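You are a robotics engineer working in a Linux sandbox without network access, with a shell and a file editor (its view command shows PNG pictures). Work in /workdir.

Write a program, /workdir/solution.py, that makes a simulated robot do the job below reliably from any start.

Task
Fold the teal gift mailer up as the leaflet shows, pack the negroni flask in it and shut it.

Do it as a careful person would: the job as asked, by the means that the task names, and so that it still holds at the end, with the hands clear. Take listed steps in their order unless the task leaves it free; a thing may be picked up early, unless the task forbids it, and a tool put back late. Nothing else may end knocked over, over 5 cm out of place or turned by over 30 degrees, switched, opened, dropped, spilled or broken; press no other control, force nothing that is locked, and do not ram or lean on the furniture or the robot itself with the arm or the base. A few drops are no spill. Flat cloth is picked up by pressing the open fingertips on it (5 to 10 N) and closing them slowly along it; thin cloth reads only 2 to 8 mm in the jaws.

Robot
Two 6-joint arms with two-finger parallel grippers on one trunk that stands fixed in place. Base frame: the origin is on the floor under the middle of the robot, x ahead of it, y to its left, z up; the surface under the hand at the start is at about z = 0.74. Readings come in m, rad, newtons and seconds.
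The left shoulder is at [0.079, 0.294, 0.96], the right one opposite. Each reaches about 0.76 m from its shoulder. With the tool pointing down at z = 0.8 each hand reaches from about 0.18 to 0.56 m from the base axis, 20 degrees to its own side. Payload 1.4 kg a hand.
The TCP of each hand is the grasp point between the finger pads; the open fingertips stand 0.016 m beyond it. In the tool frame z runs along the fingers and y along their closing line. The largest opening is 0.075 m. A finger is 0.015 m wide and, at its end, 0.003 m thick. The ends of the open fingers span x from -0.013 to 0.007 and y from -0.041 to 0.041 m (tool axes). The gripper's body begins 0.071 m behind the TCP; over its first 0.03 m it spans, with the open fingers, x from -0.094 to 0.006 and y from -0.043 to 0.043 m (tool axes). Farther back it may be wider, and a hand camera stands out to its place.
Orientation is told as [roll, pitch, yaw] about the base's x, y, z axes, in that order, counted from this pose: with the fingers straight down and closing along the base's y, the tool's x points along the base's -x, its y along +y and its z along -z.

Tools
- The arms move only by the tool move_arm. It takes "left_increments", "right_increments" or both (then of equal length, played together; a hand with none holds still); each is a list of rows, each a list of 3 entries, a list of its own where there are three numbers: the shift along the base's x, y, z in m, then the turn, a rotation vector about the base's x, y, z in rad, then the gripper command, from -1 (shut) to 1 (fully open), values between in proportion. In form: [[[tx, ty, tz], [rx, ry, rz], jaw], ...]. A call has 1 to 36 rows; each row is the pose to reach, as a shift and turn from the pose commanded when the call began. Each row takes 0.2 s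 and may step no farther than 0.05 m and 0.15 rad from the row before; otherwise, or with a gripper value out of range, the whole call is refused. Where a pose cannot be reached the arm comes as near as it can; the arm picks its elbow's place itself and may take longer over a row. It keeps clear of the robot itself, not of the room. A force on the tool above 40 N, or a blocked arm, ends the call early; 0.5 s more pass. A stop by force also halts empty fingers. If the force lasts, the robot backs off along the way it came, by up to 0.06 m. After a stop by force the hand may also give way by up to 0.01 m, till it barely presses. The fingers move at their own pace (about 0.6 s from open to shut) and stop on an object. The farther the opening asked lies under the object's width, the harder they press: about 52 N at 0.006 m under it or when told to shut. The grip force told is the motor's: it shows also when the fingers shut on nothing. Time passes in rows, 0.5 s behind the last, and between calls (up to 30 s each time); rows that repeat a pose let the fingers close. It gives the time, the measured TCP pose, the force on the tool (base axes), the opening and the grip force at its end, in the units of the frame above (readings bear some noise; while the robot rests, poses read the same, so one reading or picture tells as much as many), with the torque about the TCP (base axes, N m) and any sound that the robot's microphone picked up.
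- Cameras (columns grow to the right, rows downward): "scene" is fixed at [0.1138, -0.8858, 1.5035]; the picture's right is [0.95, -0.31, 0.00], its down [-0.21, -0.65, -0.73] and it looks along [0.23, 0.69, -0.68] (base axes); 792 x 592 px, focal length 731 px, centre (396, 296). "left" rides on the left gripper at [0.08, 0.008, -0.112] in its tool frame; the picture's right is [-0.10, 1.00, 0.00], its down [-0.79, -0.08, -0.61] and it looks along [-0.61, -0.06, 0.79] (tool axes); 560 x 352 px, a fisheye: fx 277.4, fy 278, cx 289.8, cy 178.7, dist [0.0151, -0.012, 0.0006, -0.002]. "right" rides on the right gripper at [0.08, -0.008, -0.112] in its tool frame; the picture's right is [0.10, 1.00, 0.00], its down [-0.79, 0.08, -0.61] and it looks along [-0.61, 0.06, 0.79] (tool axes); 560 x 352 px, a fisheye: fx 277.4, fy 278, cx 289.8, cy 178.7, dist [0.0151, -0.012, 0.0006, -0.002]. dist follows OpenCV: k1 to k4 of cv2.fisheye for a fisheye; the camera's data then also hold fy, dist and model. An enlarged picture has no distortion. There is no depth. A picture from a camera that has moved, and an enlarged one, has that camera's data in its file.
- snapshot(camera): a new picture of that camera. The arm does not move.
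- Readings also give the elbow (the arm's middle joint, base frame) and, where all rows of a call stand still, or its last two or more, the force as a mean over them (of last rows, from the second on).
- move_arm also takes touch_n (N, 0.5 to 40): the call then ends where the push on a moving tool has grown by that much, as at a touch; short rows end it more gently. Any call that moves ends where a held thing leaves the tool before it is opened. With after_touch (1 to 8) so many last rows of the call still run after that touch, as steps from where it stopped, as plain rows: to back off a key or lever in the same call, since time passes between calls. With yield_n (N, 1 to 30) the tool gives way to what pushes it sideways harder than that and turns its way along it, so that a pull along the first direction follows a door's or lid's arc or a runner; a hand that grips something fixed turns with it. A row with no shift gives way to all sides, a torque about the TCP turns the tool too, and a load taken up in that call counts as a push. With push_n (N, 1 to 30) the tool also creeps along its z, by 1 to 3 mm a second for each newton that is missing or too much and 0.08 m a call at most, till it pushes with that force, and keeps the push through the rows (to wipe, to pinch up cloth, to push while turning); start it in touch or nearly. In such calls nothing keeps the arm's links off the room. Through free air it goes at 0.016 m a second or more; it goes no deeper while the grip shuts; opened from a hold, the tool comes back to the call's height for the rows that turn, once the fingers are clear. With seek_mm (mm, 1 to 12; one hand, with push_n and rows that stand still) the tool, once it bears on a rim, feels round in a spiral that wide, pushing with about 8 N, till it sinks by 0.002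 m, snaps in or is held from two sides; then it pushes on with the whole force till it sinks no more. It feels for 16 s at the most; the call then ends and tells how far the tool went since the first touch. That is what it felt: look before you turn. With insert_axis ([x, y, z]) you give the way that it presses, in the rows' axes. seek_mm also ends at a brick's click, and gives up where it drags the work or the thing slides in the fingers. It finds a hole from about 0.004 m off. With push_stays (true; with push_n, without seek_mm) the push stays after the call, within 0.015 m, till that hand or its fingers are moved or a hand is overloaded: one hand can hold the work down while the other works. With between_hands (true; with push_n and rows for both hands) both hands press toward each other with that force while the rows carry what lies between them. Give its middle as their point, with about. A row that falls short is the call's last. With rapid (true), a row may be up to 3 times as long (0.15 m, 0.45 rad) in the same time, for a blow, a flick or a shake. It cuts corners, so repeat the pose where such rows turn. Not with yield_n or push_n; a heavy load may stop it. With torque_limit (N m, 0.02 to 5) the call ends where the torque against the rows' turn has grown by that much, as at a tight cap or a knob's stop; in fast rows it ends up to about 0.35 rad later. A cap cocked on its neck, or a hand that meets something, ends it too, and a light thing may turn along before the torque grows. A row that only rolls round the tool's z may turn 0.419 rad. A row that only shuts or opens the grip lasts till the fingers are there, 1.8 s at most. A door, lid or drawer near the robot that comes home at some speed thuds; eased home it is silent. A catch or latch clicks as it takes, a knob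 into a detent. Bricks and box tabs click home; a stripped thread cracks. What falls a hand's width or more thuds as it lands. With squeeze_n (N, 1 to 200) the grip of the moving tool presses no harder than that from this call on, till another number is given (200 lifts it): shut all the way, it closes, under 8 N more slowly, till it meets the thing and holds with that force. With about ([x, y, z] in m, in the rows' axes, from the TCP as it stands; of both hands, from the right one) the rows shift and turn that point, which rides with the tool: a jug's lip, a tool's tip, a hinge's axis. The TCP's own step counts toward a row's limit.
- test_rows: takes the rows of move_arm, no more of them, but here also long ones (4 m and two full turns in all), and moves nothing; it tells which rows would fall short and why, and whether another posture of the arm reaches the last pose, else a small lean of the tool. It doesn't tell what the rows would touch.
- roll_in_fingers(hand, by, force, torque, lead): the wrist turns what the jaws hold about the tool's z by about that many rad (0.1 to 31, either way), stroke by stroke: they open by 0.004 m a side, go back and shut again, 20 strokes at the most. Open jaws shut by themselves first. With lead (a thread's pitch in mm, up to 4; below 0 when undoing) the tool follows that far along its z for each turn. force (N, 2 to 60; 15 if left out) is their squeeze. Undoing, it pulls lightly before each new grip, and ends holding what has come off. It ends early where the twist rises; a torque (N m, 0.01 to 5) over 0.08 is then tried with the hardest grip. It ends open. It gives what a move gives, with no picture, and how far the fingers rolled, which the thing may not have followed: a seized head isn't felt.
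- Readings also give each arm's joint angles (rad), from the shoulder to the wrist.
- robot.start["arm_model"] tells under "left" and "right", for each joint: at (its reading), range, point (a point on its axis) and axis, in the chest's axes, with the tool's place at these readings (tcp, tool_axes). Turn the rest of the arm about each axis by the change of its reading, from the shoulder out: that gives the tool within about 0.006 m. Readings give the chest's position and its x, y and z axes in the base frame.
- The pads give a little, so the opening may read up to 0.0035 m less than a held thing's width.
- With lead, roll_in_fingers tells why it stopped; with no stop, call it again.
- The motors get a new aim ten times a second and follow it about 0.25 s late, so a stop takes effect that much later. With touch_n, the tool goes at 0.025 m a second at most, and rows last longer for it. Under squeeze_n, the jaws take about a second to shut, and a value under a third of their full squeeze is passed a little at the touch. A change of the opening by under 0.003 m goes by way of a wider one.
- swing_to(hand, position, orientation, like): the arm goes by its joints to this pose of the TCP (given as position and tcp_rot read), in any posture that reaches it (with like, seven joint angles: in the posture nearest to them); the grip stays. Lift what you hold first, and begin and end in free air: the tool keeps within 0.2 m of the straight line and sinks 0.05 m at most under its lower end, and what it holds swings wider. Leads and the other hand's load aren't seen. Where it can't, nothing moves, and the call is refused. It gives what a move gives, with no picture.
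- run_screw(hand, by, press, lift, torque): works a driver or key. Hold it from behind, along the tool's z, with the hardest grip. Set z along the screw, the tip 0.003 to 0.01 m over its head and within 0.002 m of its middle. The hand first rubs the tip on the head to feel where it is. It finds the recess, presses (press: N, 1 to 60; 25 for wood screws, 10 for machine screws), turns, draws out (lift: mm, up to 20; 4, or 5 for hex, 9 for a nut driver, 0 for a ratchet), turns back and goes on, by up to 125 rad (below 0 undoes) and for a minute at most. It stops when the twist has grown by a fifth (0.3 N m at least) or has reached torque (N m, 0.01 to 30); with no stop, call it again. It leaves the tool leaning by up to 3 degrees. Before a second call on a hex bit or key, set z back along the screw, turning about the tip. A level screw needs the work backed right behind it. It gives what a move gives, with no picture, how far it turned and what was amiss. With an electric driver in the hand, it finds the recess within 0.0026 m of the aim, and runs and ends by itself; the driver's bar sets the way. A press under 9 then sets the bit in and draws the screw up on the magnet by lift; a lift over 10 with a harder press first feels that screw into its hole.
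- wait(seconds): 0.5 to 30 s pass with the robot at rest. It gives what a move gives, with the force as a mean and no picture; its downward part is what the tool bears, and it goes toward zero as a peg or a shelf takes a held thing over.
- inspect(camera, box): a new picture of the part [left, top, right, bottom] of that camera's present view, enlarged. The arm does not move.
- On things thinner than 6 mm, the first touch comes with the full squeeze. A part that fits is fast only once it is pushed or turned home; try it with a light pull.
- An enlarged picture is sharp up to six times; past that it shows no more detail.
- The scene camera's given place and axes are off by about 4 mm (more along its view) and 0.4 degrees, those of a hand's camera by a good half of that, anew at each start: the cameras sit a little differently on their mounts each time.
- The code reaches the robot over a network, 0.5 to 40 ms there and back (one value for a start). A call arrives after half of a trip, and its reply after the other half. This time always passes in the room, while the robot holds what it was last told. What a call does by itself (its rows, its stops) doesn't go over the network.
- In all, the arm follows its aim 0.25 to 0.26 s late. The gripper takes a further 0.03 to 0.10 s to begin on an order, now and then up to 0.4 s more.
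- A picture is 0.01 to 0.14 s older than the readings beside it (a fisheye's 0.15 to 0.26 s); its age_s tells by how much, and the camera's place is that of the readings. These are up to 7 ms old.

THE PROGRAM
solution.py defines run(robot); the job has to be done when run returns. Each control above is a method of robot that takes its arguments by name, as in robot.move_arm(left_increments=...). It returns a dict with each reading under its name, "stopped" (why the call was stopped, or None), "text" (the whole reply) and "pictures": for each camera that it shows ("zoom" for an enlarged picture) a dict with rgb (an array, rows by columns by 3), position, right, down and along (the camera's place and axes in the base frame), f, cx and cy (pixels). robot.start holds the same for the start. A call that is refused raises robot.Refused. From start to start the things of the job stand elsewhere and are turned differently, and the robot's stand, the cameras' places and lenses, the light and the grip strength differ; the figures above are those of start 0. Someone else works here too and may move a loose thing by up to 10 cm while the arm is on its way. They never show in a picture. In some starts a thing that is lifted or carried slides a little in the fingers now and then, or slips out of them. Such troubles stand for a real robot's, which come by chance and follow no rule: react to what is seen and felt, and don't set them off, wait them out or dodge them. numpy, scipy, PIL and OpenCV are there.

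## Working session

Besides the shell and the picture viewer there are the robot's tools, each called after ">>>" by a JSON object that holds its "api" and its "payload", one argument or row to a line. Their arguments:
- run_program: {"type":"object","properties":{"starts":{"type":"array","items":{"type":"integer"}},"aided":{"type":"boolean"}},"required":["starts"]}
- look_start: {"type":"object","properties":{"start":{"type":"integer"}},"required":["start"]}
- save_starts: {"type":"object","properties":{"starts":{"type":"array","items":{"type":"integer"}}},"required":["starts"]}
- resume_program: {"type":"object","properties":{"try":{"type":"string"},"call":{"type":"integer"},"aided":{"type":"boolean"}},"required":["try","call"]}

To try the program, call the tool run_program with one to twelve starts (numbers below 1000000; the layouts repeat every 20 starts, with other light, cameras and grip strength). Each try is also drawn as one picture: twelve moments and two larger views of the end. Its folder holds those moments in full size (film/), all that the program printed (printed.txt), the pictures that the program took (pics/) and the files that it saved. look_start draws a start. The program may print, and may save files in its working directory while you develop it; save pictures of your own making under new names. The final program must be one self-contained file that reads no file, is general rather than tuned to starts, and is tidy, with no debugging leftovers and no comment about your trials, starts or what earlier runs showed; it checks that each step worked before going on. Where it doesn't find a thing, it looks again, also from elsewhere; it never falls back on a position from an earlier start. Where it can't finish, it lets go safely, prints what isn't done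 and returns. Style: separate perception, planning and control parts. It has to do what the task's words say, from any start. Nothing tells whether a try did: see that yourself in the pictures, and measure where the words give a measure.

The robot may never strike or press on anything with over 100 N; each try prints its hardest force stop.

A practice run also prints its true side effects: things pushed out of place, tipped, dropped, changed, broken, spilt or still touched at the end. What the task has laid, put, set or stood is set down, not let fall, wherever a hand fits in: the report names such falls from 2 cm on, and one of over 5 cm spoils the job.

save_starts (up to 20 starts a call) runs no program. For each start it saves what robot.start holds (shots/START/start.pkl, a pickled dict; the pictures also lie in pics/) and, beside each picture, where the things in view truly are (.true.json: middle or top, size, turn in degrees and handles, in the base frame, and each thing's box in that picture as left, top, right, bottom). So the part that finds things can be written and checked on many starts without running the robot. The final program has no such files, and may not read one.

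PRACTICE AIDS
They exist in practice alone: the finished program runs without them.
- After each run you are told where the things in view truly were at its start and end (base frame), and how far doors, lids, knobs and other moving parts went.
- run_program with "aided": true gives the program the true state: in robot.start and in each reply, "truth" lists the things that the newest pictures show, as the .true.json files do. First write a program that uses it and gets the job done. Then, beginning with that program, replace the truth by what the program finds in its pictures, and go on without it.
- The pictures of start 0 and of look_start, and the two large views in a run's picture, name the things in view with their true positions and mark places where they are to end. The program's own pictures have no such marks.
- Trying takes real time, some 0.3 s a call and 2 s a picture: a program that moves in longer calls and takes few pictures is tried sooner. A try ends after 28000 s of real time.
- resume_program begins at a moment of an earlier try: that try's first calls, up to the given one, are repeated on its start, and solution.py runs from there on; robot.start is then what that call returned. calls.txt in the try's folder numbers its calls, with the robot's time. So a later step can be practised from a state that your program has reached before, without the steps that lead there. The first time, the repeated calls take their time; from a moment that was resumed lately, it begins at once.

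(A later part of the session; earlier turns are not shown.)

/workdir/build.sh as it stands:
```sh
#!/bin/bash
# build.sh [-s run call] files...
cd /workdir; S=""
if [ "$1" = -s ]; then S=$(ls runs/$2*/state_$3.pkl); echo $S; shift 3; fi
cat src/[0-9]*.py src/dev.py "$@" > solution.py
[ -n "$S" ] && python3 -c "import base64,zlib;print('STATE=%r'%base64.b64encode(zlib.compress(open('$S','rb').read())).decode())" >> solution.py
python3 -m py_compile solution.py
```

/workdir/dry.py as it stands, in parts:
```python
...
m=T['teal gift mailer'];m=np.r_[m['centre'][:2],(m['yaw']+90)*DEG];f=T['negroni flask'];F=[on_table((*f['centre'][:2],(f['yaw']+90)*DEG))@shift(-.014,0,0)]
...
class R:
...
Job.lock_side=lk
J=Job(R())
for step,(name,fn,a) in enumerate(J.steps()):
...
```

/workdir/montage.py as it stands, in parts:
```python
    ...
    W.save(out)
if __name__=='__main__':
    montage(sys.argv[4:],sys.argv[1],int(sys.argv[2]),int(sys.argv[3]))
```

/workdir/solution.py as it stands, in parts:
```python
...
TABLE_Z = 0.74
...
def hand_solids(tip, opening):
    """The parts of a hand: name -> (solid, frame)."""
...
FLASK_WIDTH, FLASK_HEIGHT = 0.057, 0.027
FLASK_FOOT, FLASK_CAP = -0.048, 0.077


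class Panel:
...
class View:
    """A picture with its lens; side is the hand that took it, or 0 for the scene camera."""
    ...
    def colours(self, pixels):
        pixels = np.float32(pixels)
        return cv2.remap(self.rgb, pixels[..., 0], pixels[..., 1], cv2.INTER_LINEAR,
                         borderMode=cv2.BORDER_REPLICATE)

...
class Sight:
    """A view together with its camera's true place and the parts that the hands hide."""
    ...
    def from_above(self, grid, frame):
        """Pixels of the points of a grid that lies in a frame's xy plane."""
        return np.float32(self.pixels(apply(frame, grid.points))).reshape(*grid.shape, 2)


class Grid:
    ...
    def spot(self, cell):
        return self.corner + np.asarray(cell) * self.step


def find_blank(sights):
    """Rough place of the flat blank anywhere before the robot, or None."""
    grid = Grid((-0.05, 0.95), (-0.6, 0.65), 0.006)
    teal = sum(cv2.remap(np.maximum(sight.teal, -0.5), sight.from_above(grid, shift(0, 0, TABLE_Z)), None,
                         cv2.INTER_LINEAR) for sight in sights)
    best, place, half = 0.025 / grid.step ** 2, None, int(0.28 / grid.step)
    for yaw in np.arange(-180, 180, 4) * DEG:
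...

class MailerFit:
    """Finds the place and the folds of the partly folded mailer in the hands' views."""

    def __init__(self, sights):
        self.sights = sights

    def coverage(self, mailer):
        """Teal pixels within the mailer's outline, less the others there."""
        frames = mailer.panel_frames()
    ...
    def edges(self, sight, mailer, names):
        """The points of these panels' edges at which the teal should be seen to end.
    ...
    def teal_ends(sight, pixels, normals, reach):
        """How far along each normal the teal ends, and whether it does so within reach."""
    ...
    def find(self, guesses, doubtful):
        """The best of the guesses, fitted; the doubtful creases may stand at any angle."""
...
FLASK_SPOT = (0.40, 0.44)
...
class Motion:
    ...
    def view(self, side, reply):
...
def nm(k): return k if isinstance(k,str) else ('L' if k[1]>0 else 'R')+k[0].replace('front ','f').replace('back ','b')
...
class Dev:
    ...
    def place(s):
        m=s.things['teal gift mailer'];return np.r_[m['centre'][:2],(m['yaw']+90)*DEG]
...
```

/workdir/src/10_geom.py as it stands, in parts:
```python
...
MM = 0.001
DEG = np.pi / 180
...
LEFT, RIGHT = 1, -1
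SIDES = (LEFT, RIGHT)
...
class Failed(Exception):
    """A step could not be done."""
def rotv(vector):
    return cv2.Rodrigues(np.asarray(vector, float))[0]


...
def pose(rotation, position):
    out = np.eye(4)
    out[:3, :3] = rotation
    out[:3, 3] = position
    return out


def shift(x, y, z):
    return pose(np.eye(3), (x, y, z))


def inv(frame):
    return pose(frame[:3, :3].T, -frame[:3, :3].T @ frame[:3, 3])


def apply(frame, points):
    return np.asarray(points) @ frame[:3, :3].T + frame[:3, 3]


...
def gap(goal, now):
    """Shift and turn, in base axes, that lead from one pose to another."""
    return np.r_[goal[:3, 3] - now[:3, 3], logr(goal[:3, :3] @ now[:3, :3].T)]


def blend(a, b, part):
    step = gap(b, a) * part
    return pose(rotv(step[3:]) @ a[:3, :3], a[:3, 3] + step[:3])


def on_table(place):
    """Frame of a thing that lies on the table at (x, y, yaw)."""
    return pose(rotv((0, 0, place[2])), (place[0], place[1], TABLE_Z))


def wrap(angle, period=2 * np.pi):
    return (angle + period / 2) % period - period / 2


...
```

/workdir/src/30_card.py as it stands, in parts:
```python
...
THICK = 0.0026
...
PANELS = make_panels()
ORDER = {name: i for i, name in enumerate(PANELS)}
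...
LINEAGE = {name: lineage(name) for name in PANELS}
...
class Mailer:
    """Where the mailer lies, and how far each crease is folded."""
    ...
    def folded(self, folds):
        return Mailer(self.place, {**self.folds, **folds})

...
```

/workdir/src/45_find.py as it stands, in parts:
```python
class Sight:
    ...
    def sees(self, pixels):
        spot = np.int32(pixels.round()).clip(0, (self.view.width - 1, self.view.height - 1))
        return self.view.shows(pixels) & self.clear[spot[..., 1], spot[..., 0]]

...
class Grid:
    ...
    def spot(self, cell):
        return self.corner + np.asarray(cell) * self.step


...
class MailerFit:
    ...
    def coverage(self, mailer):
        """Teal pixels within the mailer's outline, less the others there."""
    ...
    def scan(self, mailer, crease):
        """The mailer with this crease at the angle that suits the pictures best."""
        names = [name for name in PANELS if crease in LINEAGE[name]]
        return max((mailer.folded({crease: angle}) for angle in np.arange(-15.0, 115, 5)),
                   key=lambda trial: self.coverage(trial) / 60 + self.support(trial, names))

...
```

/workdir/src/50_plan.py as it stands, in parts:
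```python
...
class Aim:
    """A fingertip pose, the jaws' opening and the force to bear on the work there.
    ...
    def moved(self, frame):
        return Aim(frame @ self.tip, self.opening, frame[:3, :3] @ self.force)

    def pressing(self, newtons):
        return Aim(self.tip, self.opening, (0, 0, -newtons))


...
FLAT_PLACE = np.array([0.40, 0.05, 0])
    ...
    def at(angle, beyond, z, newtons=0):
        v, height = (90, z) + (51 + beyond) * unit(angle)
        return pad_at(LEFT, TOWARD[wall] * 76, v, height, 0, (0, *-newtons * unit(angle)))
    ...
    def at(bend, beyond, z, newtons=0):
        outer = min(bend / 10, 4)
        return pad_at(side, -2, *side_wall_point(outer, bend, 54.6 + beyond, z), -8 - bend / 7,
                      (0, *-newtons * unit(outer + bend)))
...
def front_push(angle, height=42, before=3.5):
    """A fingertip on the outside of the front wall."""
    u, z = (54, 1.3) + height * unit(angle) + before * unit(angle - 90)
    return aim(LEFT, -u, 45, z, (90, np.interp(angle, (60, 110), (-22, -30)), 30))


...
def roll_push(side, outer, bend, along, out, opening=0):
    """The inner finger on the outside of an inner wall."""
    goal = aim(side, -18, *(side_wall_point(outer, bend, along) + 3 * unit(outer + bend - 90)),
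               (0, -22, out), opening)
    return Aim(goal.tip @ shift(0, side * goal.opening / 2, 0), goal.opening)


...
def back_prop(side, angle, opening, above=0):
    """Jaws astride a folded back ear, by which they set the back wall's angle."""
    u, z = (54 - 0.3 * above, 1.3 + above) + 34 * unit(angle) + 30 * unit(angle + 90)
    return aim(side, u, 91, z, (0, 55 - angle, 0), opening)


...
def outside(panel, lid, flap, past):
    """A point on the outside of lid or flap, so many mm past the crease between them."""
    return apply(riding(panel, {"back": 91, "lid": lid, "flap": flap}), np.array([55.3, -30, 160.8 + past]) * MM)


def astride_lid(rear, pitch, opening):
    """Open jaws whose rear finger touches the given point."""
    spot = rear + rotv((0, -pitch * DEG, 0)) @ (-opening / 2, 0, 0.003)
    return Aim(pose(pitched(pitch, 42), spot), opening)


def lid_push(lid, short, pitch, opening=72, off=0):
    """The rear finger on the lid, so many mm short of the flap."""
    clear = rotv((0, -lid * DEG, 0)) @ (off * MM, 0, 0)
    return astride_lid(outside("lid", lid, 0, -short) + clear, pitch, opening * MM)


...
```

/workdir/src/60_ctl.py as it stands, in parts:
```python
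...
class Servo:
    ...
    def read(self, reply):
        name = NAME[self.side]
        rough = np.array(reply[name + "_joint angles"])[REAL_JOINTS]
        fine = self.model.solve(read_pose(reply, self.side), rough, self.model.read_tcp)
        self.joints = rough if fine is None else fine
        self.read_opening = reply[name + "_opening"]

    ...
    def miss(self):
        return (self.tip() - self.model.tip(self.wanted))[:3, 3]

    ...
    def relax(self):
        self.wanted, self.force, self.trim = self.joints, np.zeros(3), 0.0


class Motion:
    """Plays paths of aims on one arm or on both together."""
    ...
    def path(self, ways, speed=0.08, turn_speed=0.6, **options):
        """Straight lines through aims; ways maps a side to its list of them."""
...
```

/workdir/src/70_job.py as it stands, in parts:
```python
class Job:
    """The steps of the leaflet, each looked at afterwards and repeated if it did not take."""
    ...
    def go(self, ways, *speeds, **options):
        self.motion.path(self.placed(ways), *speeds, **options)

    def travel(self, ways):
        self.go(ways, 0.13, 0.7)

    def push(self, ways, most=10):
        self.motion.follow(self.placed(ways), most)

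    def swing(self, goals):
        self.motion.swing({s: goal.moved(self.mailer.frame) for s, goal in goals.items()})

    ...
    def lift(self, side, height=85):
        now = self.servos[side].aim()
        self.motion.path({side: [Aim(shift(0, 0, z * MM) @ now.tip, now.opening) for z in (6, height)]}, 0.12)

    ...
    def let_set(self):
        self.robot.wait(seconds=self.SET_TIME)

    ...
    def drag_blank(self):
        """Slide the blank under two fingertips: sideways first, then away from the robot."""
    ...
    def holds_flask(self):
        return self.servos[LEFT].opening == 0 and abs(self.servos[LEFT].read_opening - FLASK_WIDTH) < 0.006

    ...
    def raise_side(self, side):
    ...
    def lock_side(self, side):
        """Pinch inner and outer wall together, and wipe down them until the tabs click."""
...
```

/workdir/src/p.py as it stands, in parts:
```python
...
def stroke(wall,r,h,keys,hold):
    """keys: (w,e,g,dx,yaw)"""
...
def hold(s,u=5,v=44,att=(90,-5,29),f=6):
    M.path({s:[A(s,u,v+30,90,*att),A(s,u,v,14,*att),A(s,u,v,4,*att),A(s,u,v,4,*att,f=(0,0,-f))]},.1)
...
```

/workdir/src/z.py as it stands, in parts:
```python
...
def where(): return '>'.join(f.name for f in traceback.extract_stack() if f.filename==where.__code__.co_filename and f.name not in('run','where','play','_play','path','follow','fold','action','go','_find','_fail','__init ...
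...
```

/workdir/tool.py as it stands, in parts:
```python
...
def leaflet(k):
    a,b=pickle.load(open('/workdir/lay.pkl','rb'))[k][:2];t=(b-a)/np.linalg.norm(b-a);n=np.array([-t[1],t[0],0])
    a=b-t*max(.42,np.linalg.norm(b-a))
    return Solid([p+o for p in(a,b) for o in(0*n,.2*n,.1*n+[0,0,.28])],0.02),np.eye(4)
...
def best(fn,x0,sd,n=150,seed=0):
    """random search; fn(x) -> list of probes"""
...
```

View /workdir/pics/m.png

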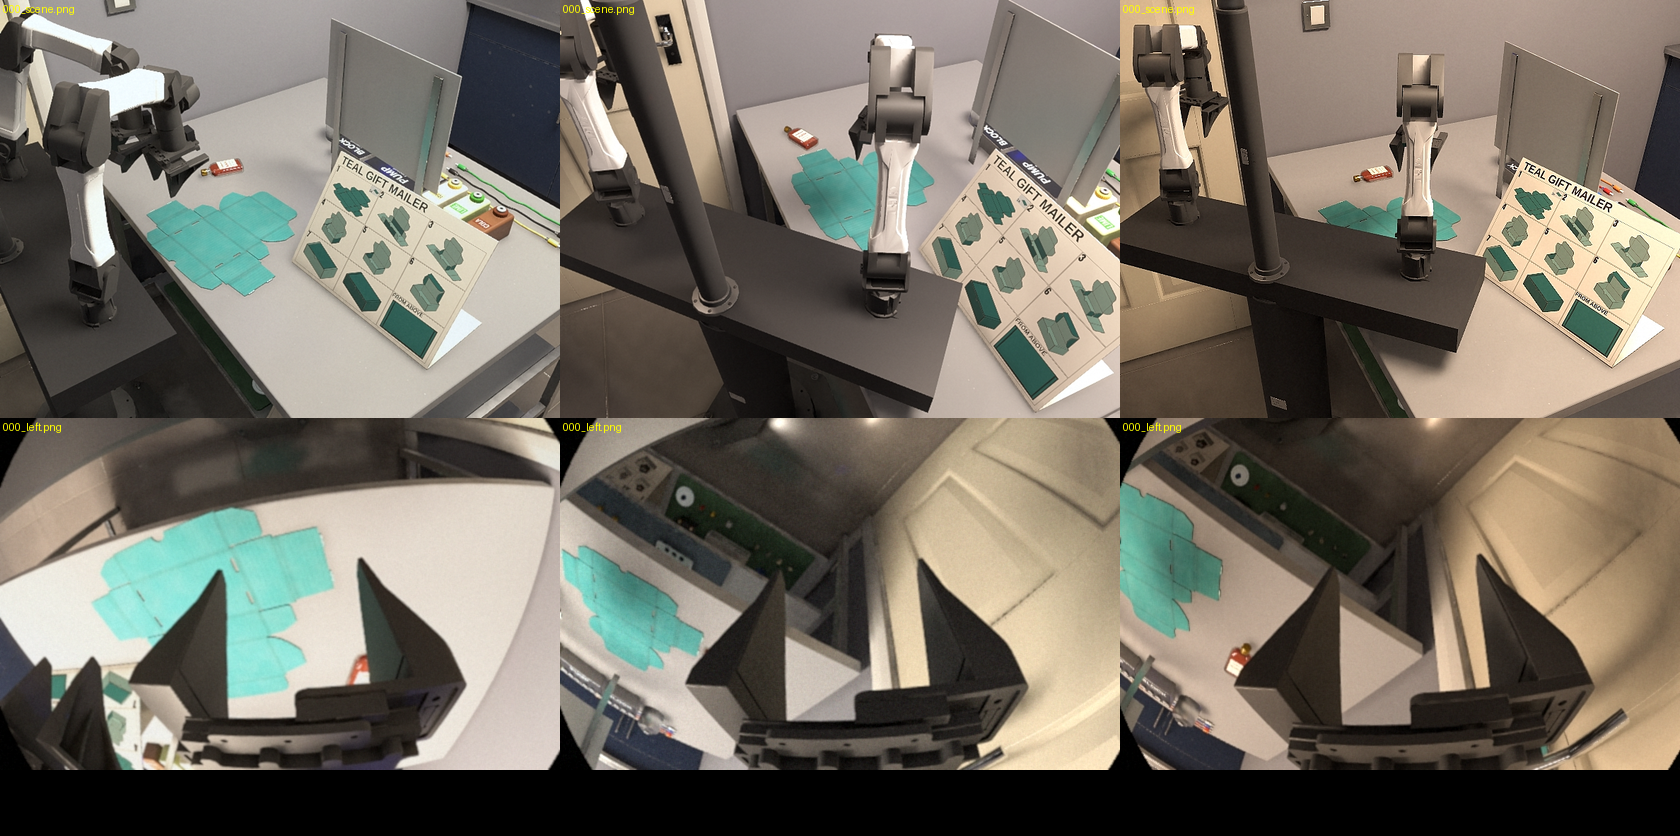

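```bash
cd /workdir && cat > ed.py <<'E'
import sys
def ed(f,*pairs):
    f=[x for x in __import__('glob').glob('src/%s*.py'%f)][0];s=open(f).read()
    for a,b in zip(pairs[::2],pairs[1::2]):
        if isinstance(a,tuple):
            i=s.index(a[0]);j=s.index(a[1],i+1);s=s[:i]+b+s[j:]
        else:
            assert s.count(a)==1,(s.count(a),a);s=s.replace(a,b)
    open(f,'w').write(s)
E
python3 - <<'E'
from ed import ed
ed('60',
'''        self.read_opening = reply[name + "_opening"]
''','''        self.read_opening = reply[name + "_opening"]
        self.read_force = np.array(reply[name + "_wrist_force"])
''',
'''    JAW_STEP = 0.0035
''','''    JAW_STEP = 0.0035
    BLOCKED = 22
''',
'''                       for s, aim in goals.items()}, speed, **options)
''','''                       for s, aim in goals.items()}, speed, **options)
            if any(np.linalg.norm(self.servos[s].read_force + goals[s].force) > self.BLOCKED for s in goals):
                raise Failed("a hand is blocked")

    def feel_down(self, sides, first=0.005, newtons=4, **options):
        """Lower these hands in small steps until each of them bears on something."""
        free = {s: min(self.servos[s].read_force[2], 4) for s in sides}
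        for step in [first] + [0.0025] * 9:
            aims = {s: self.servos[s].aim() for s in free}
            self.path({s: [Aim(shift(0, 0, -step) @ aim.tip, aim.opening, trim=aim.trim)]
                       for s, aim in aims.items()}, 0.03, **options)
            free = {s: force for s, force in free.items()
                    if self.servos[s].read_force[2] < force + newtons and self.servos[s].miss()[2] < 0.007}
            if not free:
                return
        raise Failed("there is nothing under the fingers")

    def bear(self, forces):
        """Bear on the work with these forces, from where the hands are."""
        for s in forces:
            self.servos[s].relax()
        self.path({s: [Aim(self.servos[s].tip(), self.servos[s].opening, force)] for s, force in forces.items()})
''')
ed('50',
('def hold_down','def pad_at'),'''def over_floor(side, u, v, lean):
    """The way of a hand that comes to press on the floor of the mailer."""
    return [aim(side, np.clip(u, -25, 15), v + 30, 90, lean), aim(side, u, v, 12, lean)]


def plan_drag(start, end):
    """Where on the flat blank the two fingertips go, and the frames through which they slide it.

    It goes sideways first, then away from the robot; the hands keep off the trunk and the leaflet.
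    """
    def touches(u, v):
        turn = pose(rotv((0, 0, -(start[2] + end[2]) / 2)), (u * MM, v * MM, 0))
        return {s: aim(s, 0, 72, 16, (0, -3, 10)).moved(turn) for s in SIDES}

    def merit(spots):
        spots = np.array([spots[s].tip[:3, 3] for s in SIDES])
        on_card = all(any(cv2.pointPolygonTest(np.float32(panel.outline / MM), tuple(spot[:2] / MM), True) > 7
                          for panel in PANELS.values()) for spot in spots)
        x, y, _ = np.vstack([apply(on_table(place), spots) for place in (start, end)]).T
        return on_card, min(x.min() - 0.28, y.min() + 0.22, 0.52 - x.max(), 0.03) - 0.1 * abs(spots[:, 1].mean())

    frames = [on_table(start)]
    for goal in (on_table((min(start[0], end[0]), *end[1:])), on_table(end)):
        move = gap(goal, frames[-1])
        count = int(np.linalg.norm(move[:3]) / 0.05 + abs(move[5]) / 0.4 + 0.9)
        frames += [blend(frames[-1], goal, (i + 1) / count) for i in range(count)]
    return max((touches(u, v) for u in range(-20, 111, 10) for v in (0, 50)), key=merit), frames


''',
'''    return aim(LEFT, -u, 45, z, (90, np.interp(angle, (60, 110), (-22, -30)), 30))''',
'''    return aim(LEFT, -u, 20, z, (90, np.interp(angle, (60, 110), (-22, -30)), 35))''',
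('def lid_corner','def flask_grips'),'''def lid_corner(lid, flap, past=31):
    """One finger on the lid and one on the flap: between them they set both angles."""
    rear = outside("lid", lid, flap, -28)
    span = rear - outside("flap", lid, flap, past)
    return astride_lid(rear, np.arctan2(span[2], span[0]) / DEG, np.linalg.norm(span))


''')
ed('70',
'''    def check_pinch(self, side):''','''    def hold(self, side, newtons, pull=0):
        """Press down on what lies under the fingertips, pulling it toward the robot."""
        self.motion.feel_down([side])
        self.motion.bear({side: self.mailer.frame[:3, :3] @ (-pull, 0, -newtons)})

    def check_pinch(self, side):''',
('    def drag_blank','    def calibrate'),'''    def drag_blank(self):
        """Slide the blank along under two fingertips."""
        start = self.mailer.place
        end = np.r_[FLAT_PLACE[:2], start[2] + np.clip(wrap(FLAT_PLACE[2] - start[2]), -0.9, 0.9)]
        touches, frames = plan_drag(start, end)
        self.swing({s: touches[s].moved(shift(0, 0, 0.035)) for s in SIDES})
        self.go({s: [touches[s]] for s in SIDES})
        self.motion.feel_down(SIDES)
        self.motion.bear({s: (0, 0, -9) for s in SIDES})
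        for before, frame in zip(frames, frames[1:]):
            ways = {}
            for s, servo in self.servos.items():
                tip = frame @ touches[s].tip
                way = (tip - before @ touches[s].tip)[:3, 3]
                tip[2, 3] = servo.tip()[2, 3]
                ways[s] = [Aim(tip, 0, 4.5 * way / (np.linalg.norm(way) + 0.002) + (0, 0, -9))]
            self.motion.path(ways)
        self.motion.bear({s: (0, 0, -3) for s in SIDES})
        self.motion.path({s: [Aim(shift(0, 0, z) @ self.servos[s].tip()) for z in (0.008, 0.05)] for s in SIDES})
        self.mailer = Mailer(end)

''',
'''                self.motion.path({LEFT: [Aim(shift(0, 0, -0.002) @ end)]}, 0.03, carrying=True)
                held = self.holds_flask()
''','''                self.motion.feel_down([LEFT], newtons=7, carrying=True)
                held, end = self.holds_flask(), self.servos[LEFT].tip()
''',
'''over = [Aim(shift(0, 0, 0.012) @ spot)''','''over = [Aim(shift(0, 0, 0.014) @ spot)''',
'''            self.travel({LEFT: [at(0, 10, 45)], RIGHT: hold_down(RIGHT, *stroke.HOLD[wall], 9)})
''','''            self.travel({LEFT: [at(0, 10, 45)], RIGHT: over_floor(RIGHT, *stroke.HOLD[wall])})
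            self.hold(RIGHT, 19)
''',
('''            self.travel({LEFT: [aim(LEFT, -70, 120, 95''','''            self.let_set()'''),'''            self.travel({LEFT: [aim(LEFT, -70, 120, 95, (90, -15, 30))],
                         RIGHT: over_floor(RIGHT, 38, -5, (90, 12, 35))})
            self.hold(RIGHT, 15, 4)
            self.travel({LEFT: [aim(LEFT, -92, 30, 65, (90, -20, 35)), front_push(52, 44, 4)]})
            self.push({LEFT: [front_push(angle) for angle in (78, 100, 120, 140, 156, 160)]}, 14)
''',
'''            self.go({-side: hold_down(-side, 5, 44, (90, -5, 29), 3)}, 0.1)
''','''            self.go({-side: over_floor(-side, -39, 47, (90, 0, 31))}, 0.1)
            self.hold(-side, 15)
''',
('''            self.travel({side: [aim(side, -25, 200, 90''','''            self.lock_side(side)'''),'''            self.travel({side: [aim(side, -25, 200, 110, (0, -16, 15), 30)],
                         -side: over_floor(-side, -15, 40, (0, -23, 6))})
            self.hold(-side, 17)
            folds = self.mailer.folds
            if folds[top] + folds[inner] > 65:
                approach, raising, rolling = reroll_ways(side, folds[outer], folds[top] + folds[inner])
            else:
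                approach, raising, rolling = roll_ways(side)
                if folds[outer] < 30:
                    self.raise_side(side)
                    approach = approach[-1:]
            self.go({side: approach})
            if loose:
                self.lift(-side)
                self.go({-side: [back_prop(-side, 77, *key) for key in ((40, 45), (40,), (0,), (0,))]}, 0.1)
                self.check_pinch(-side)
                self.go({-side: [back_prop(-side, 79, 0).pressing(8)]})
            self.push({side: raising})
            if loose:
                self.go({-side: [back_prop(-side, angle, 0).pressing(8) for angle in (86, 94)]})
            self.push({side: rolling}, 12)
''',
'''        self.go({side: [roll_push(side, 65, 35, 37, 30), roll_push(side, 40, 25, 38, 35)]})''','''        self.go({side: [roll_push(side, 65, 35, 37, 30)]})''',
('''        self.go({side: [roll_pinch(side, 10, 0)] * 5}''','''        self.go({side: [roll_pinch(side, 4, 0).pressing(10)]'''),'''        for squeeze in (8, 11, 13):
            self.go({side: [roll_pinch(side, 10, 0)] * 5}, squeeze_n=squeeze)
            self.go({side: [roll_pinch(side, z, 0).pressing(share * squeeze)
                            for z, share in ((8, 1), (6, 1.75), (5, 2), (5, 2))]}, 0.01)
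            if self.motion.clicks:
                break
            self.go({side: [roll_pinch(side, z, 13) for z in (6, 6, 6, 10)]}, 0.02, squeeze_n=200)
            self.go({side: [roll_pinch(side, 10, 0)] * 2})
''',
('''            self.go({RIGHT: [wall[3]''','''            self.let_set()
            self.go({LEFT: [lid_push(90'''),'''            self.hold(RIGHT, 19)
            try:
                self.push({LEFT: [lid_push(*key) for key in ((5, 17, -8), (20, 17, -12), (35, 19, -16), (47, 24, -18))
                                  if key[0] > start]}, 6)
                self.go({LEFT: [lid_corner(47, flap)]})
                self.push({LEFT: [lid_corner(*key) for key in (
                    (47, 75), (47, 95), (47, 110), (48, 116), (50, 116), (53, 116), (58, 116), (63, 114),
                    (69, 111), (75, 107, 28), (79, 100, 21))]}, 7)
                self.push({LEFT: [lid_push(82, 25, 28, 46), lid_push(85, 22, 14, 60), lid_push(88, 22, 10),
                                  lid_push(90, 22, 10).pressing(10)]}, 7)
            except Failed:
                self.servos[LEFT].relax()
                self.lift(LEFT, 125)
                raise
''',
'''((135, 100), (100, 80), (91, 66), (90, 58))''','''((135, 100), (100, 80), (89, 68))''','RIGHT: wall[:3]','RIGHT: wall')
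ed('50','''def roll_pinch(''','''def roll_ways(side):
    """A hand's ways to a half-raised side wall, up with it, and round with its inner part."""
    return [[roll_push(side, *key) for key in keys] for keys in (
        ((25, 25, 45, 35), (40, 25, 38, 35)),
        ((55, 35, 37, 32), (70, 45, 36, 25, 18), (86, 50, 36, 15, 36)),
        ((90, 80, 37, 6, 54), (90, 105, 39, 0, 58), (90, 130, 40, 0, 50), (90, 148, 40, 0, 38)))]


def reroll_ways(side, outer, bend):
    """The same for a side wall that has been rolled before and has sprung open."""
    outer = np.clip(outer, 30, 70)
    out = min(90 - outer, 45)
    return [[roll_push(side, *key) for key in keys] for keys in (
        ((outer, bend - 75, 45, out, 60), (outer, bend - 25, 39, out, 66)),
        ((outer, 118, 39, out, 58), (74, 124, 39, 16, 48), (88, 128, 40, 2, 46)),
        ((90, 138, 40, 0, 42), (90, 148, 40, 0, 38)))]


def roll_pinch(''')
E
python3 - <<'E'
s=open('/workdir/dry.py').read()
s=s.replace("J=Job(R())","""def fd(s,sides,*a,**k): s.path({d:[Aim(shift(0,0,-.008 if len(sides)<2 else -.012)@s.servos[d].aim().tip,s.servos[d].opening)] for d in sides})
Motion.feel_down=fd
J=Job(R())""")
open('/workdir/dry.py','w').write(s)
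E
./build.sh && timeout 500 python3 dry.py 0 4 10| cut -c1-170;for k in 1 5 6 7 8 14; do timeout 100 python3 dry.py $k 0 3 2>&1 | tail -6 | cut -c1-200; done
```

```text
0 find the blank 0 0
1 move the flask aside 2 4
2 pull the blank into reach 10 18
3 measure the arms 23 34
  28 self.swing({LEFT: left, RIGHT: right}) [(((finger, -1, 2), (leaf, 5)), 10)]
4 raise the front wall 30 53
5 crease the front wall 46 93
6 raise the back wall 59 113
7 fold the left ears in 75 153
  90 self.push({side: around}) [((rail, (finger, -1, 2)), 16)]
  92 self.travel({side: come}) [((room, 1, 1), 2)]
  98 self.push({side: around}) [((rail, (finger, -1, 2)), 14)]
  99 self.push({side: around}) [((rail, (finger, 1, 2)), 13), ((rail, (finger, -1, 2)), 13)]
8 fold the right ears in 102 196
  110 self.travel({side: come}) [((motor, (leaf, 14)), 11)]
  117 self.push({side: around}) [(((finger, 1, 2), rail), 16)]
  125 self.push({side: around}) [(((finger, 1, 2), rail), 14)]
  126 self.push({side: around}) [(((finger, -1, 2), rail), 13), (((finger, 1, 2), rail), 13)]
9 roll the left wall over 129 239
10 roll the right wall over 184 324
  189 self.travel({side: [aim(side, -25, 200, 110, (0, -16, 15), 3 [(((1, (finger, -1, 2)), flap), 3), (((1, (finger, 1, 2)), lid), 3)]
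  217 self.push({side: [roll_pinch(side, 20, 32), roll_pinch(side, [(((wrist, 0), (wrist, 0)), 16)]
  233 self.lift(-side) [(((1, (finger, 1, 2)), lid), 3), (((1, (finger, 1, 2)), flap), 3)]
dry done 0 235 402
dry done 1 32 57
  28 self.swing({LEFT: left, RIGHT: right}) [(((finger, -1, 2), leaf), 10)]
dry done 5 30 55
dry done 6 32 56
dry done 7 31 56
    self.motion.path(ways)
    ~~~~~~~~~~~~~~~~^^^^^^
  File "/workdir/solution.py", line 1269, in path
    raise Failed(f"the {NAME[s]} hand cannot reach its work")
solution.Failed: the right hand cannot reach its work

dry done 14 32 56
```

```bash
cd /workdir && python3 - <<'E'
from ed import ed
ed('70','''        end = np.r_[FLAT_PLACE[:2], start[2] + np.clip(wrap(FLAT_PLACE[2] - start[2]), -0.9, 0.9)]
''','''        most = np.array([0.1, 0.25, 0.9])
        end = start + np.clip(wrap(FLAT_PLACE - start), -most, most)
''')
ed('50','0.52 - x.max()','0.49 - x.max()')
E
./build.sh; timeout 100 python3 dry.py 8 0 3 2>&1 | tail -3
cat > fit.py <<'E'
import solution as S, sys, glob
from solution import *
def unpack(p):
    pic,png,side,cam,hands=p;pic=dict(pic,rgb=cv2.imdecode(np.frombuffer(png,np.uint8),1))
    H=[part for s,(tip,o) in zip(SIDES,hands) for n,part in hand_solids(tip,o).items() if s!=side or n not in('camera','bracket','motor')]
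    return Sight(View(pic,side),cam,H)
def load(f):
    a,g,d,tr=pickle.load(open(f,'rb'));return [unpack(p) for p in a],[Mailer(*x) for x in g],d,tr
def draw(F,m,z=2):
    out=[]
    for s in F.sights:
        im=cv2.resize(np.uint8(s.view.rgb)[...,::-1],None,fx=z,fy=z,interpolation=cv2.INTER_CUBIC)
        _,_,px,n=F.edges(s,m,PANELS);off,fo=F.teal_ends(s,px,n,3)
        for p,o,f in zip(px,off,fo): cv2.circle(im,tuple(np.int32((p+.5)*z)),1,(0,255,255) if f and abs(o)<1.5 else (0,0,255),-1)
        out.append(im)
    return out
if __name__=='__main__':
    ims=[]
    for pat in sys.argv[1:]:
        for f in sorted(glob.glob('runs/'+pat+'.pkl')):
            s,g,d,tr=load(f);F=MailerFit(s);t=time.time();m,a=F.find(g,d);t=time.time()-t
            bad={k:v for k,v in tr[1].items() if abs(v-m.folds[k])>6} if tr else {k:0 for k in d}
            if bad or a<.7: print(f[5:-4],'a=%.2f %.1fs'%(a,t),' '.join('%s %.0f/%.0f'%(nm(k),m.folds[k],v) for k,v in bad.items()))
            if len(ims)<4: ims+=draw(F,m)
    ims=[i[:560,110:1010] for i in ims];ims+=[ims[0]*0]*(len(ims)%2)
    cv2.imwrite('pics/m.png',np.vstack([np.hstack(ims[i:i+2]) for i in range(0,len(ims),2)]))
E
python3 fit.py '075_start0/fit_213' '075_start10/fit_309'
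```

```text
dry done 8 40 65
075_start0/fit_213 a=0.94 1.0s Lfear -1/82
075_start10/fit_309 a=0.81 2.4s Lfear 87/80 Linner 89/68 Ltop 15/36 Lbear 88/79 back 76/91
```

View /workdir/pics/m.png

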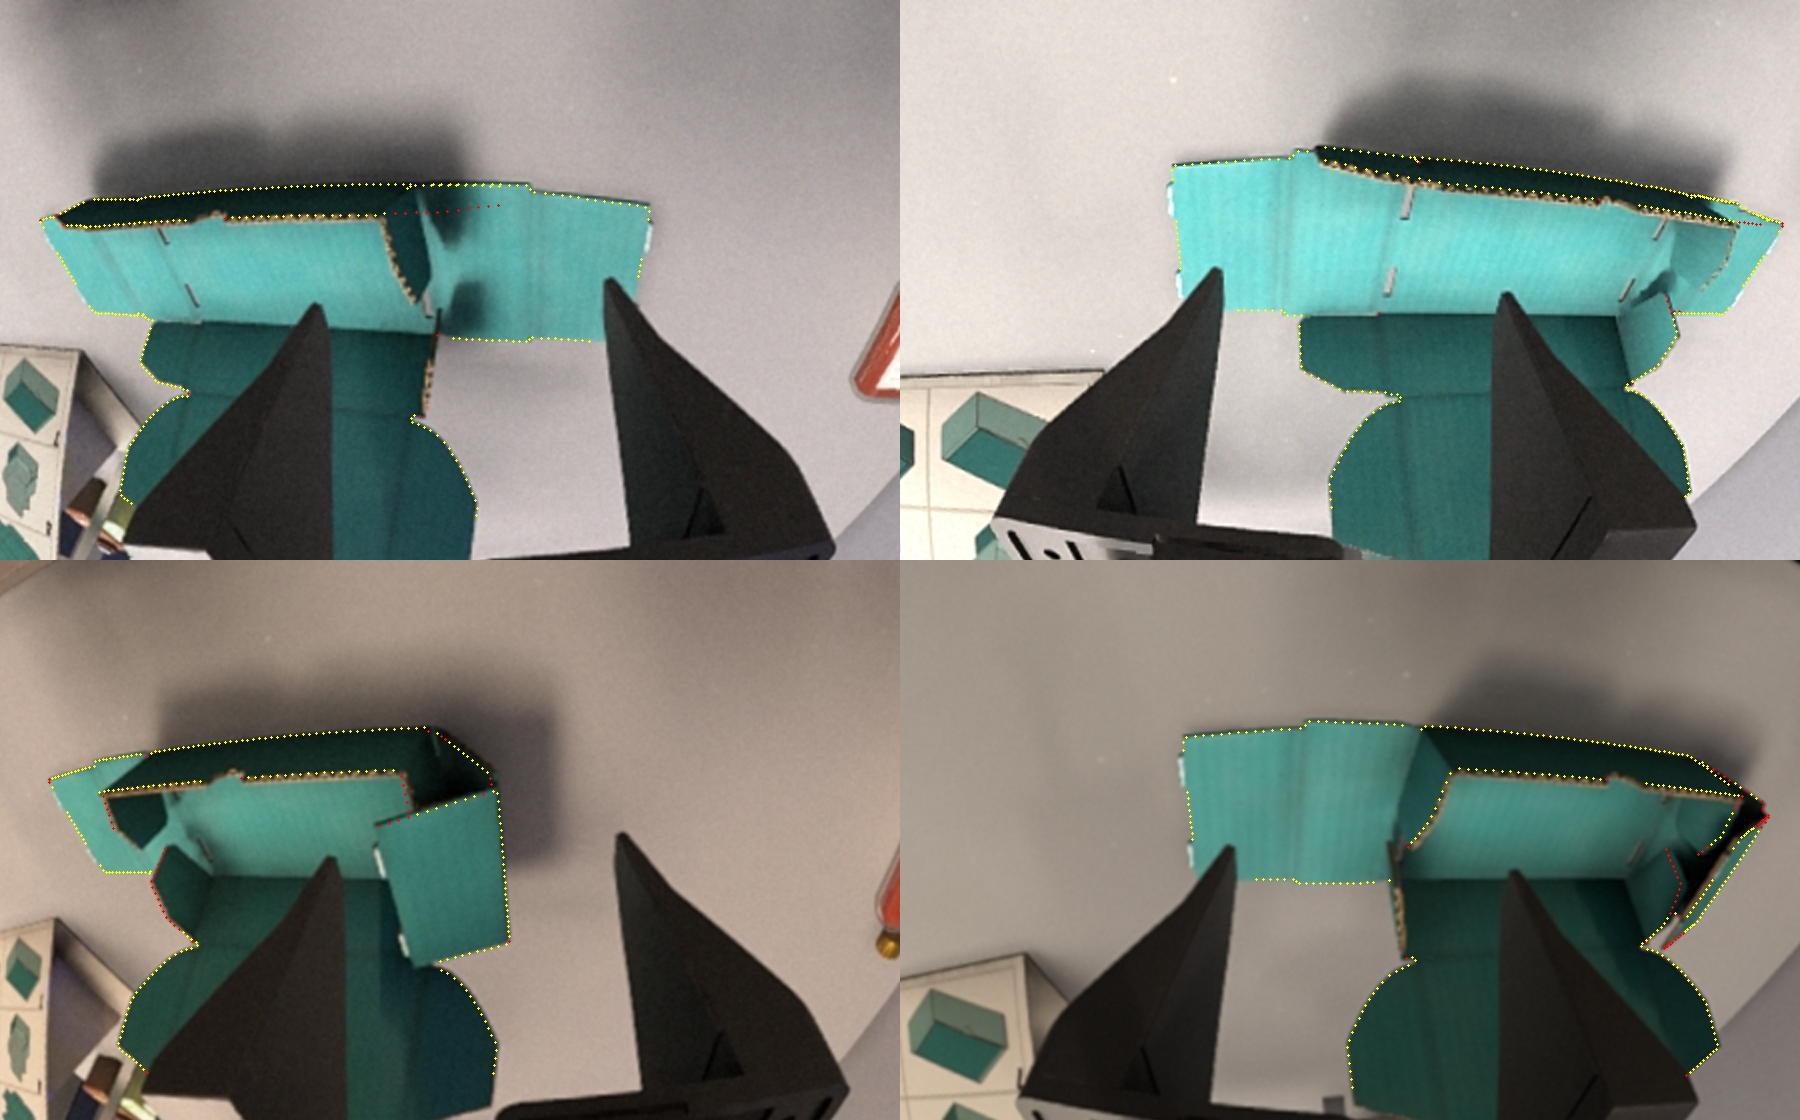

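```bash
cd /workdir && python3 - <<'E'
from ed import ed
ed('45',
('''            turn = frame[:3, :3].T
            parts.append''','''        turn = sight.to_camera'''),'''            out = np.where(cut_shows[:, None], (0, 0, np.sign(THICK / 2 - eye[2])), panel.out)
            turn = frame[:3, :3].T
            parts.append((np.full(len(local), ORDER[name]), local, apply(frame, local), out @ turn,
                          panel.out[:, [1, 0, 2]] * (-1, 1, 0) @ turn, cut_shows, faces))
        owner, local, points, out, along, cut_shows, faces = (np.concatenate(part) for part in zip(*parts))
''',
'''        backed = np.zeros(len(points), bool)
''','''        usable, backed = sight.sees(pixels), np.zeros(len(points), bool)
''',
'''        usable &= sight.sees(pixels) & (cut_shows | ~backed)
''','''        usable &= np.where(backed, cut_shows, faces)
''',
('    def support','    def refine'),'''    def scan(self, mailer, crease):
        """The mailer with this crease at the angle that suits the pictures best."""
        names = [name for name in PANELS if crease in LINEAGE[name]]
        others = [self.edges(sight, mailer, set(PANELS) - set(names))[2] for sight in self.sights]

        def merit(trial):
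            total = self.coverage(trial) / 60
            for sight, taken in zip(self.sights, others):
                pixels, normals = self.edges(sight, trial, names)[2:]
                offset, found = self.teal_ends(sight, pixels, normals, 3)
                own = np.linalg.norm(pixels[:, None] - taken, axis=2).min(1, initial=9) > 3
                total += np.where(found, own * (1.1 - np.abs(offset) / 4), -0.5).sum()
            return total

        return max((mailer.folded({crease: angle}) for angle in np.arange(-25.0, 115, 5)), key=merit)

''',
'''        for name, panel in PANELS.items():
            back = inv(frames[name])''','''        for name, panel in PANELS.items():
            if name in unseen:
                continue
            back = inv(frames[name])''',
'def edges(self, sight, mailer, names):','def edges(self, sight, mailer, names, unseen=()):',
'set(PANELS) - set(names))[2]','set(PANELS) - set(names), names)[2]')
E
./build.sh; timeout 560 python3 fit.py '075_start0/fit_427' '075_start0/fit_403' '075_start0/fit_*' '075_start10/fit_*'
```

```text
075_start0/fit_427 a=0.31 2.5s lid 6/28 flap 96/68
075_start0/fit_403 a=0.92 0.8s flap 75/68
075_start0/fit_112 a=0.69 0.9s 
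075_start0/fit_260 a=0.89 0.4s Linner 15/9
075_start0/fit_295 a=0.87 2.7s Linner 106/100 Ltop 22/79
075_start0/fit_342 a=0.81 2.6s Rtop 16/81
075_start0/fit_403 a=0.92 0.7s flap 75/68
075_start0/fit_427 a=0.31 2.4s lid 6/28 flap 96/68
075_start10/fit_027 a=0.41 0.1s 
075_start10/fit_035 a=0.45 0.1s 
075_start10/fit_118 a=0.71 1.6s Rfear -8/-1
075_start10/fit_275 a=0.90 0.4s Linner 14/3 Ltop 15/24
075_start10/fit_309 a=0.83 2.9s Lfear 87/80 Linner 85/68 Ltop 20/36 Lbear 88/79 back 77/91
075_start10/fit_342 a=0.85 2.9s back 74/91
075_start10/fit_383 a=0.84 2.9s back 76/91
075_start10/fit_424 a=0.86 2.9s back 76/91
```

View /workdir/pics/m.png

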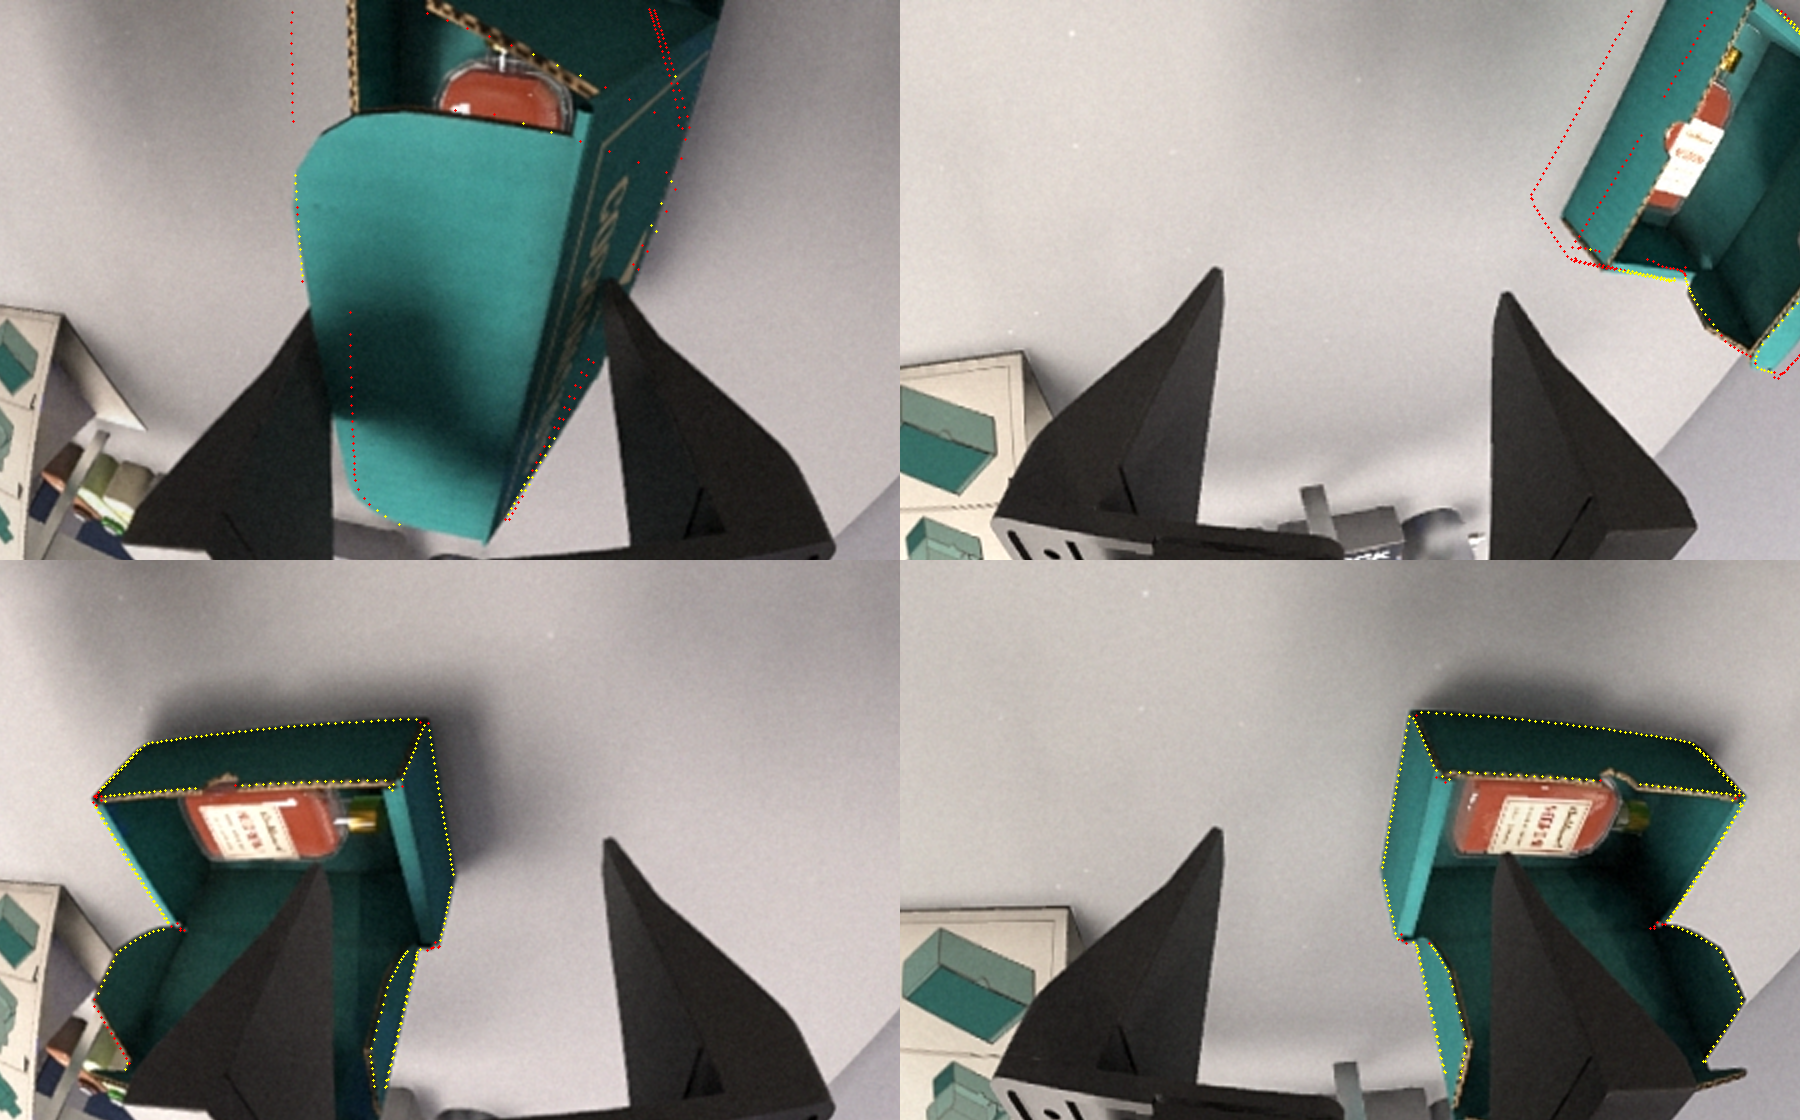

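```bash
cd /workdir && python3 - <<'E'
from ed import ed
ed('45','''class MailerFit:''','''class Table:
    """How far the table reaches, and where it is bare, from views of the flat blank on it."""

    def __init__(self, sights, mailer, flask):
        self.grid = grid = Grid((0.1, 0.8), (-0.45, 0.7), 0.005)
        covered = np.zeros(grid.shape, np.uint8)
        outlines = [apply(mailer.frame, panel.border) for panel in PANELS.values()] + [apply(flask, FLASK_OUTLINE)]
        for outline in outlines:
            cv2.fillPoly(covered, [grid.cells(outline)], 1)
        covered = cv2.dilate(covered, disc(4))
        beside = cv2.dilate(covered, disc(5)) > covered
        votes = sum(self.bare_in(sight, covered > 0, beside) for sight in sights)
        bare = cv2.morphologyEx(np.uint8(votes > 0) | covered, cv2.MORPH_CLOSE, disc(3))
        labels = cv2.connectedComponents(cv2.morphologyEx(bare, cv2.MORPH_OPEN, disc(4)))[1]
        column, row = grid.cells(mailer.place[None])[0]
        self.bare = np.uint8(labels == labels[row, column])
        self.rim = np.float32(grid.spot(cv2.convexHull(cv2.findNonZero(self.bare))[:, 0]))
        self.room_map = cv2.distanceTransform(self.bare, cv2.DIST_L2, 5) * grid.step

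    def bare_in(self, sight, covered, beside):
        """1 where the table's colour runs on from beside the blank, -1 where not, 0 where hidden."""
        pixels = sight.from_above(self.grid, shift(0, 0, TABLE_Z))
        seen = sight.sees(pixels)
        colour = np.log(cv2.remap(cv2.GaussianBlur(sight.view.rgb, (0, 0), 1.5), pixels, None, cv2.INTER_LINEAR) + 4)
        if (seen & beside).sum() < 100:
            return 0
        tint = colour - np.median(colour[seen & beside], 0)
        light = tint.mean(2)
        even = cv2.morphologyEx(light, cv2.MORPH_GRADIENT, disc(1)) < 0.14
        like = (np.ptp(tint, axis=2) < 0.13) & (np.abs(light) < 0.8) & even
        labels = cv2.connectedComponents(np.uint8(like | covered | ~seen), connectivity=4)[1]
        return np.where(like & np.isin(labels, labels[covered]), 1, -0.9) * seen

    def room(self, points):
        """How far these points are from anything that is not bare table."""
        columns, rows = self.grid.cells(points).T
        return self.room_map[rows, columns]

    def within(self, points):
        """How far these points lie within the table's rim."""
        return np.array([cv2.pointPolygonTest(self.rim / MM, tuple(point[:2] / MM), True) for point in points]) * MM


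class MailerFit:''',
'''        return self.corner + np.asarray(cell) * self.step
''','''        return self.corner + np.asarray(cell) * self.step

    def cells(self, points):
        return np.int32(((points[:, :2] - self.corner) / self.step).round().clip(0, np.array(self.shape[::-1]) - 1))


def disc(radius):
    return cv2.getStructuringElement(cv2.MORPH_ELLIPSE, (2 * radius + 1,) * 2)
''')
ed('30','''FLASK_FOOT, FLASK_CAP = -0.048, 0.077
''','''FLASK_FOOT, FLASK_CAP = -0.048, 0.077
FLASK_OUTLINE = np.array([(x, s * y, 0) for s in SIDES for x, y in ((-48, 29), (0, 29), (48, 29), (77, 10))[::s]]) * MM
''')
E
./build.sh; cat > t4.py <<'E'
from solution import *
import json,glob
ims=[]
for k in range(20):
    st=pickle.load(open(f'shots/{k}/start.pkl','rb'));T={}
    for f in glob.glob(f'shots/{k}/pics/*.true.json'):
        j=json.load(open(f));T.update({t['name']:t for t in (j if isinstance(j,list) else j['things'])})
    f=T['negroni flask'];F=on_table((*f['centre'][:2],(f['yaw']+90)*DEG))@shift(-.014,0,0)
    J=Job(type('R',(),dict(start=st)));s=[J.sight(J.motion.view(d,st)) for d in(0,1,-1)];m=Mailer(find_blank(s));t=Table(s[1:],m,F)
    im=np.zeros(t.grid.shape+(3,),np.uint8)
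    for x in s[:0:-1]:
        p=x.from_above(t.grid,shift(0,0,TABLE_Z));im[x.sees(p)]=x.view.colours(p)[x.sees(p)]
    im=np.ascontiguousarray(im[...,::-1]);cv2.drawContours(im,cv2.findContours(t.bare,1,1)[0],-1,(0,0,255),1);cv2.polylines(im,[t.grid.cells(t.rim)],1,(255,0,0));cv2.circle(im,t.grid.cells(np.array([FLASK_SPOT]))[0],3,(0,255,0),-1)
    ims.append(cv2.resize(im.transpose(1,0,2)[::-1,::-1],None,fx=1.5,fy=1.5))
cv2.imwrite('pics/m.png',np.vstack([np.hstack(ims[i:i+4]) for i in range(0,20,4)]))
E
python3 t4.py
```

```text
(no output)
```

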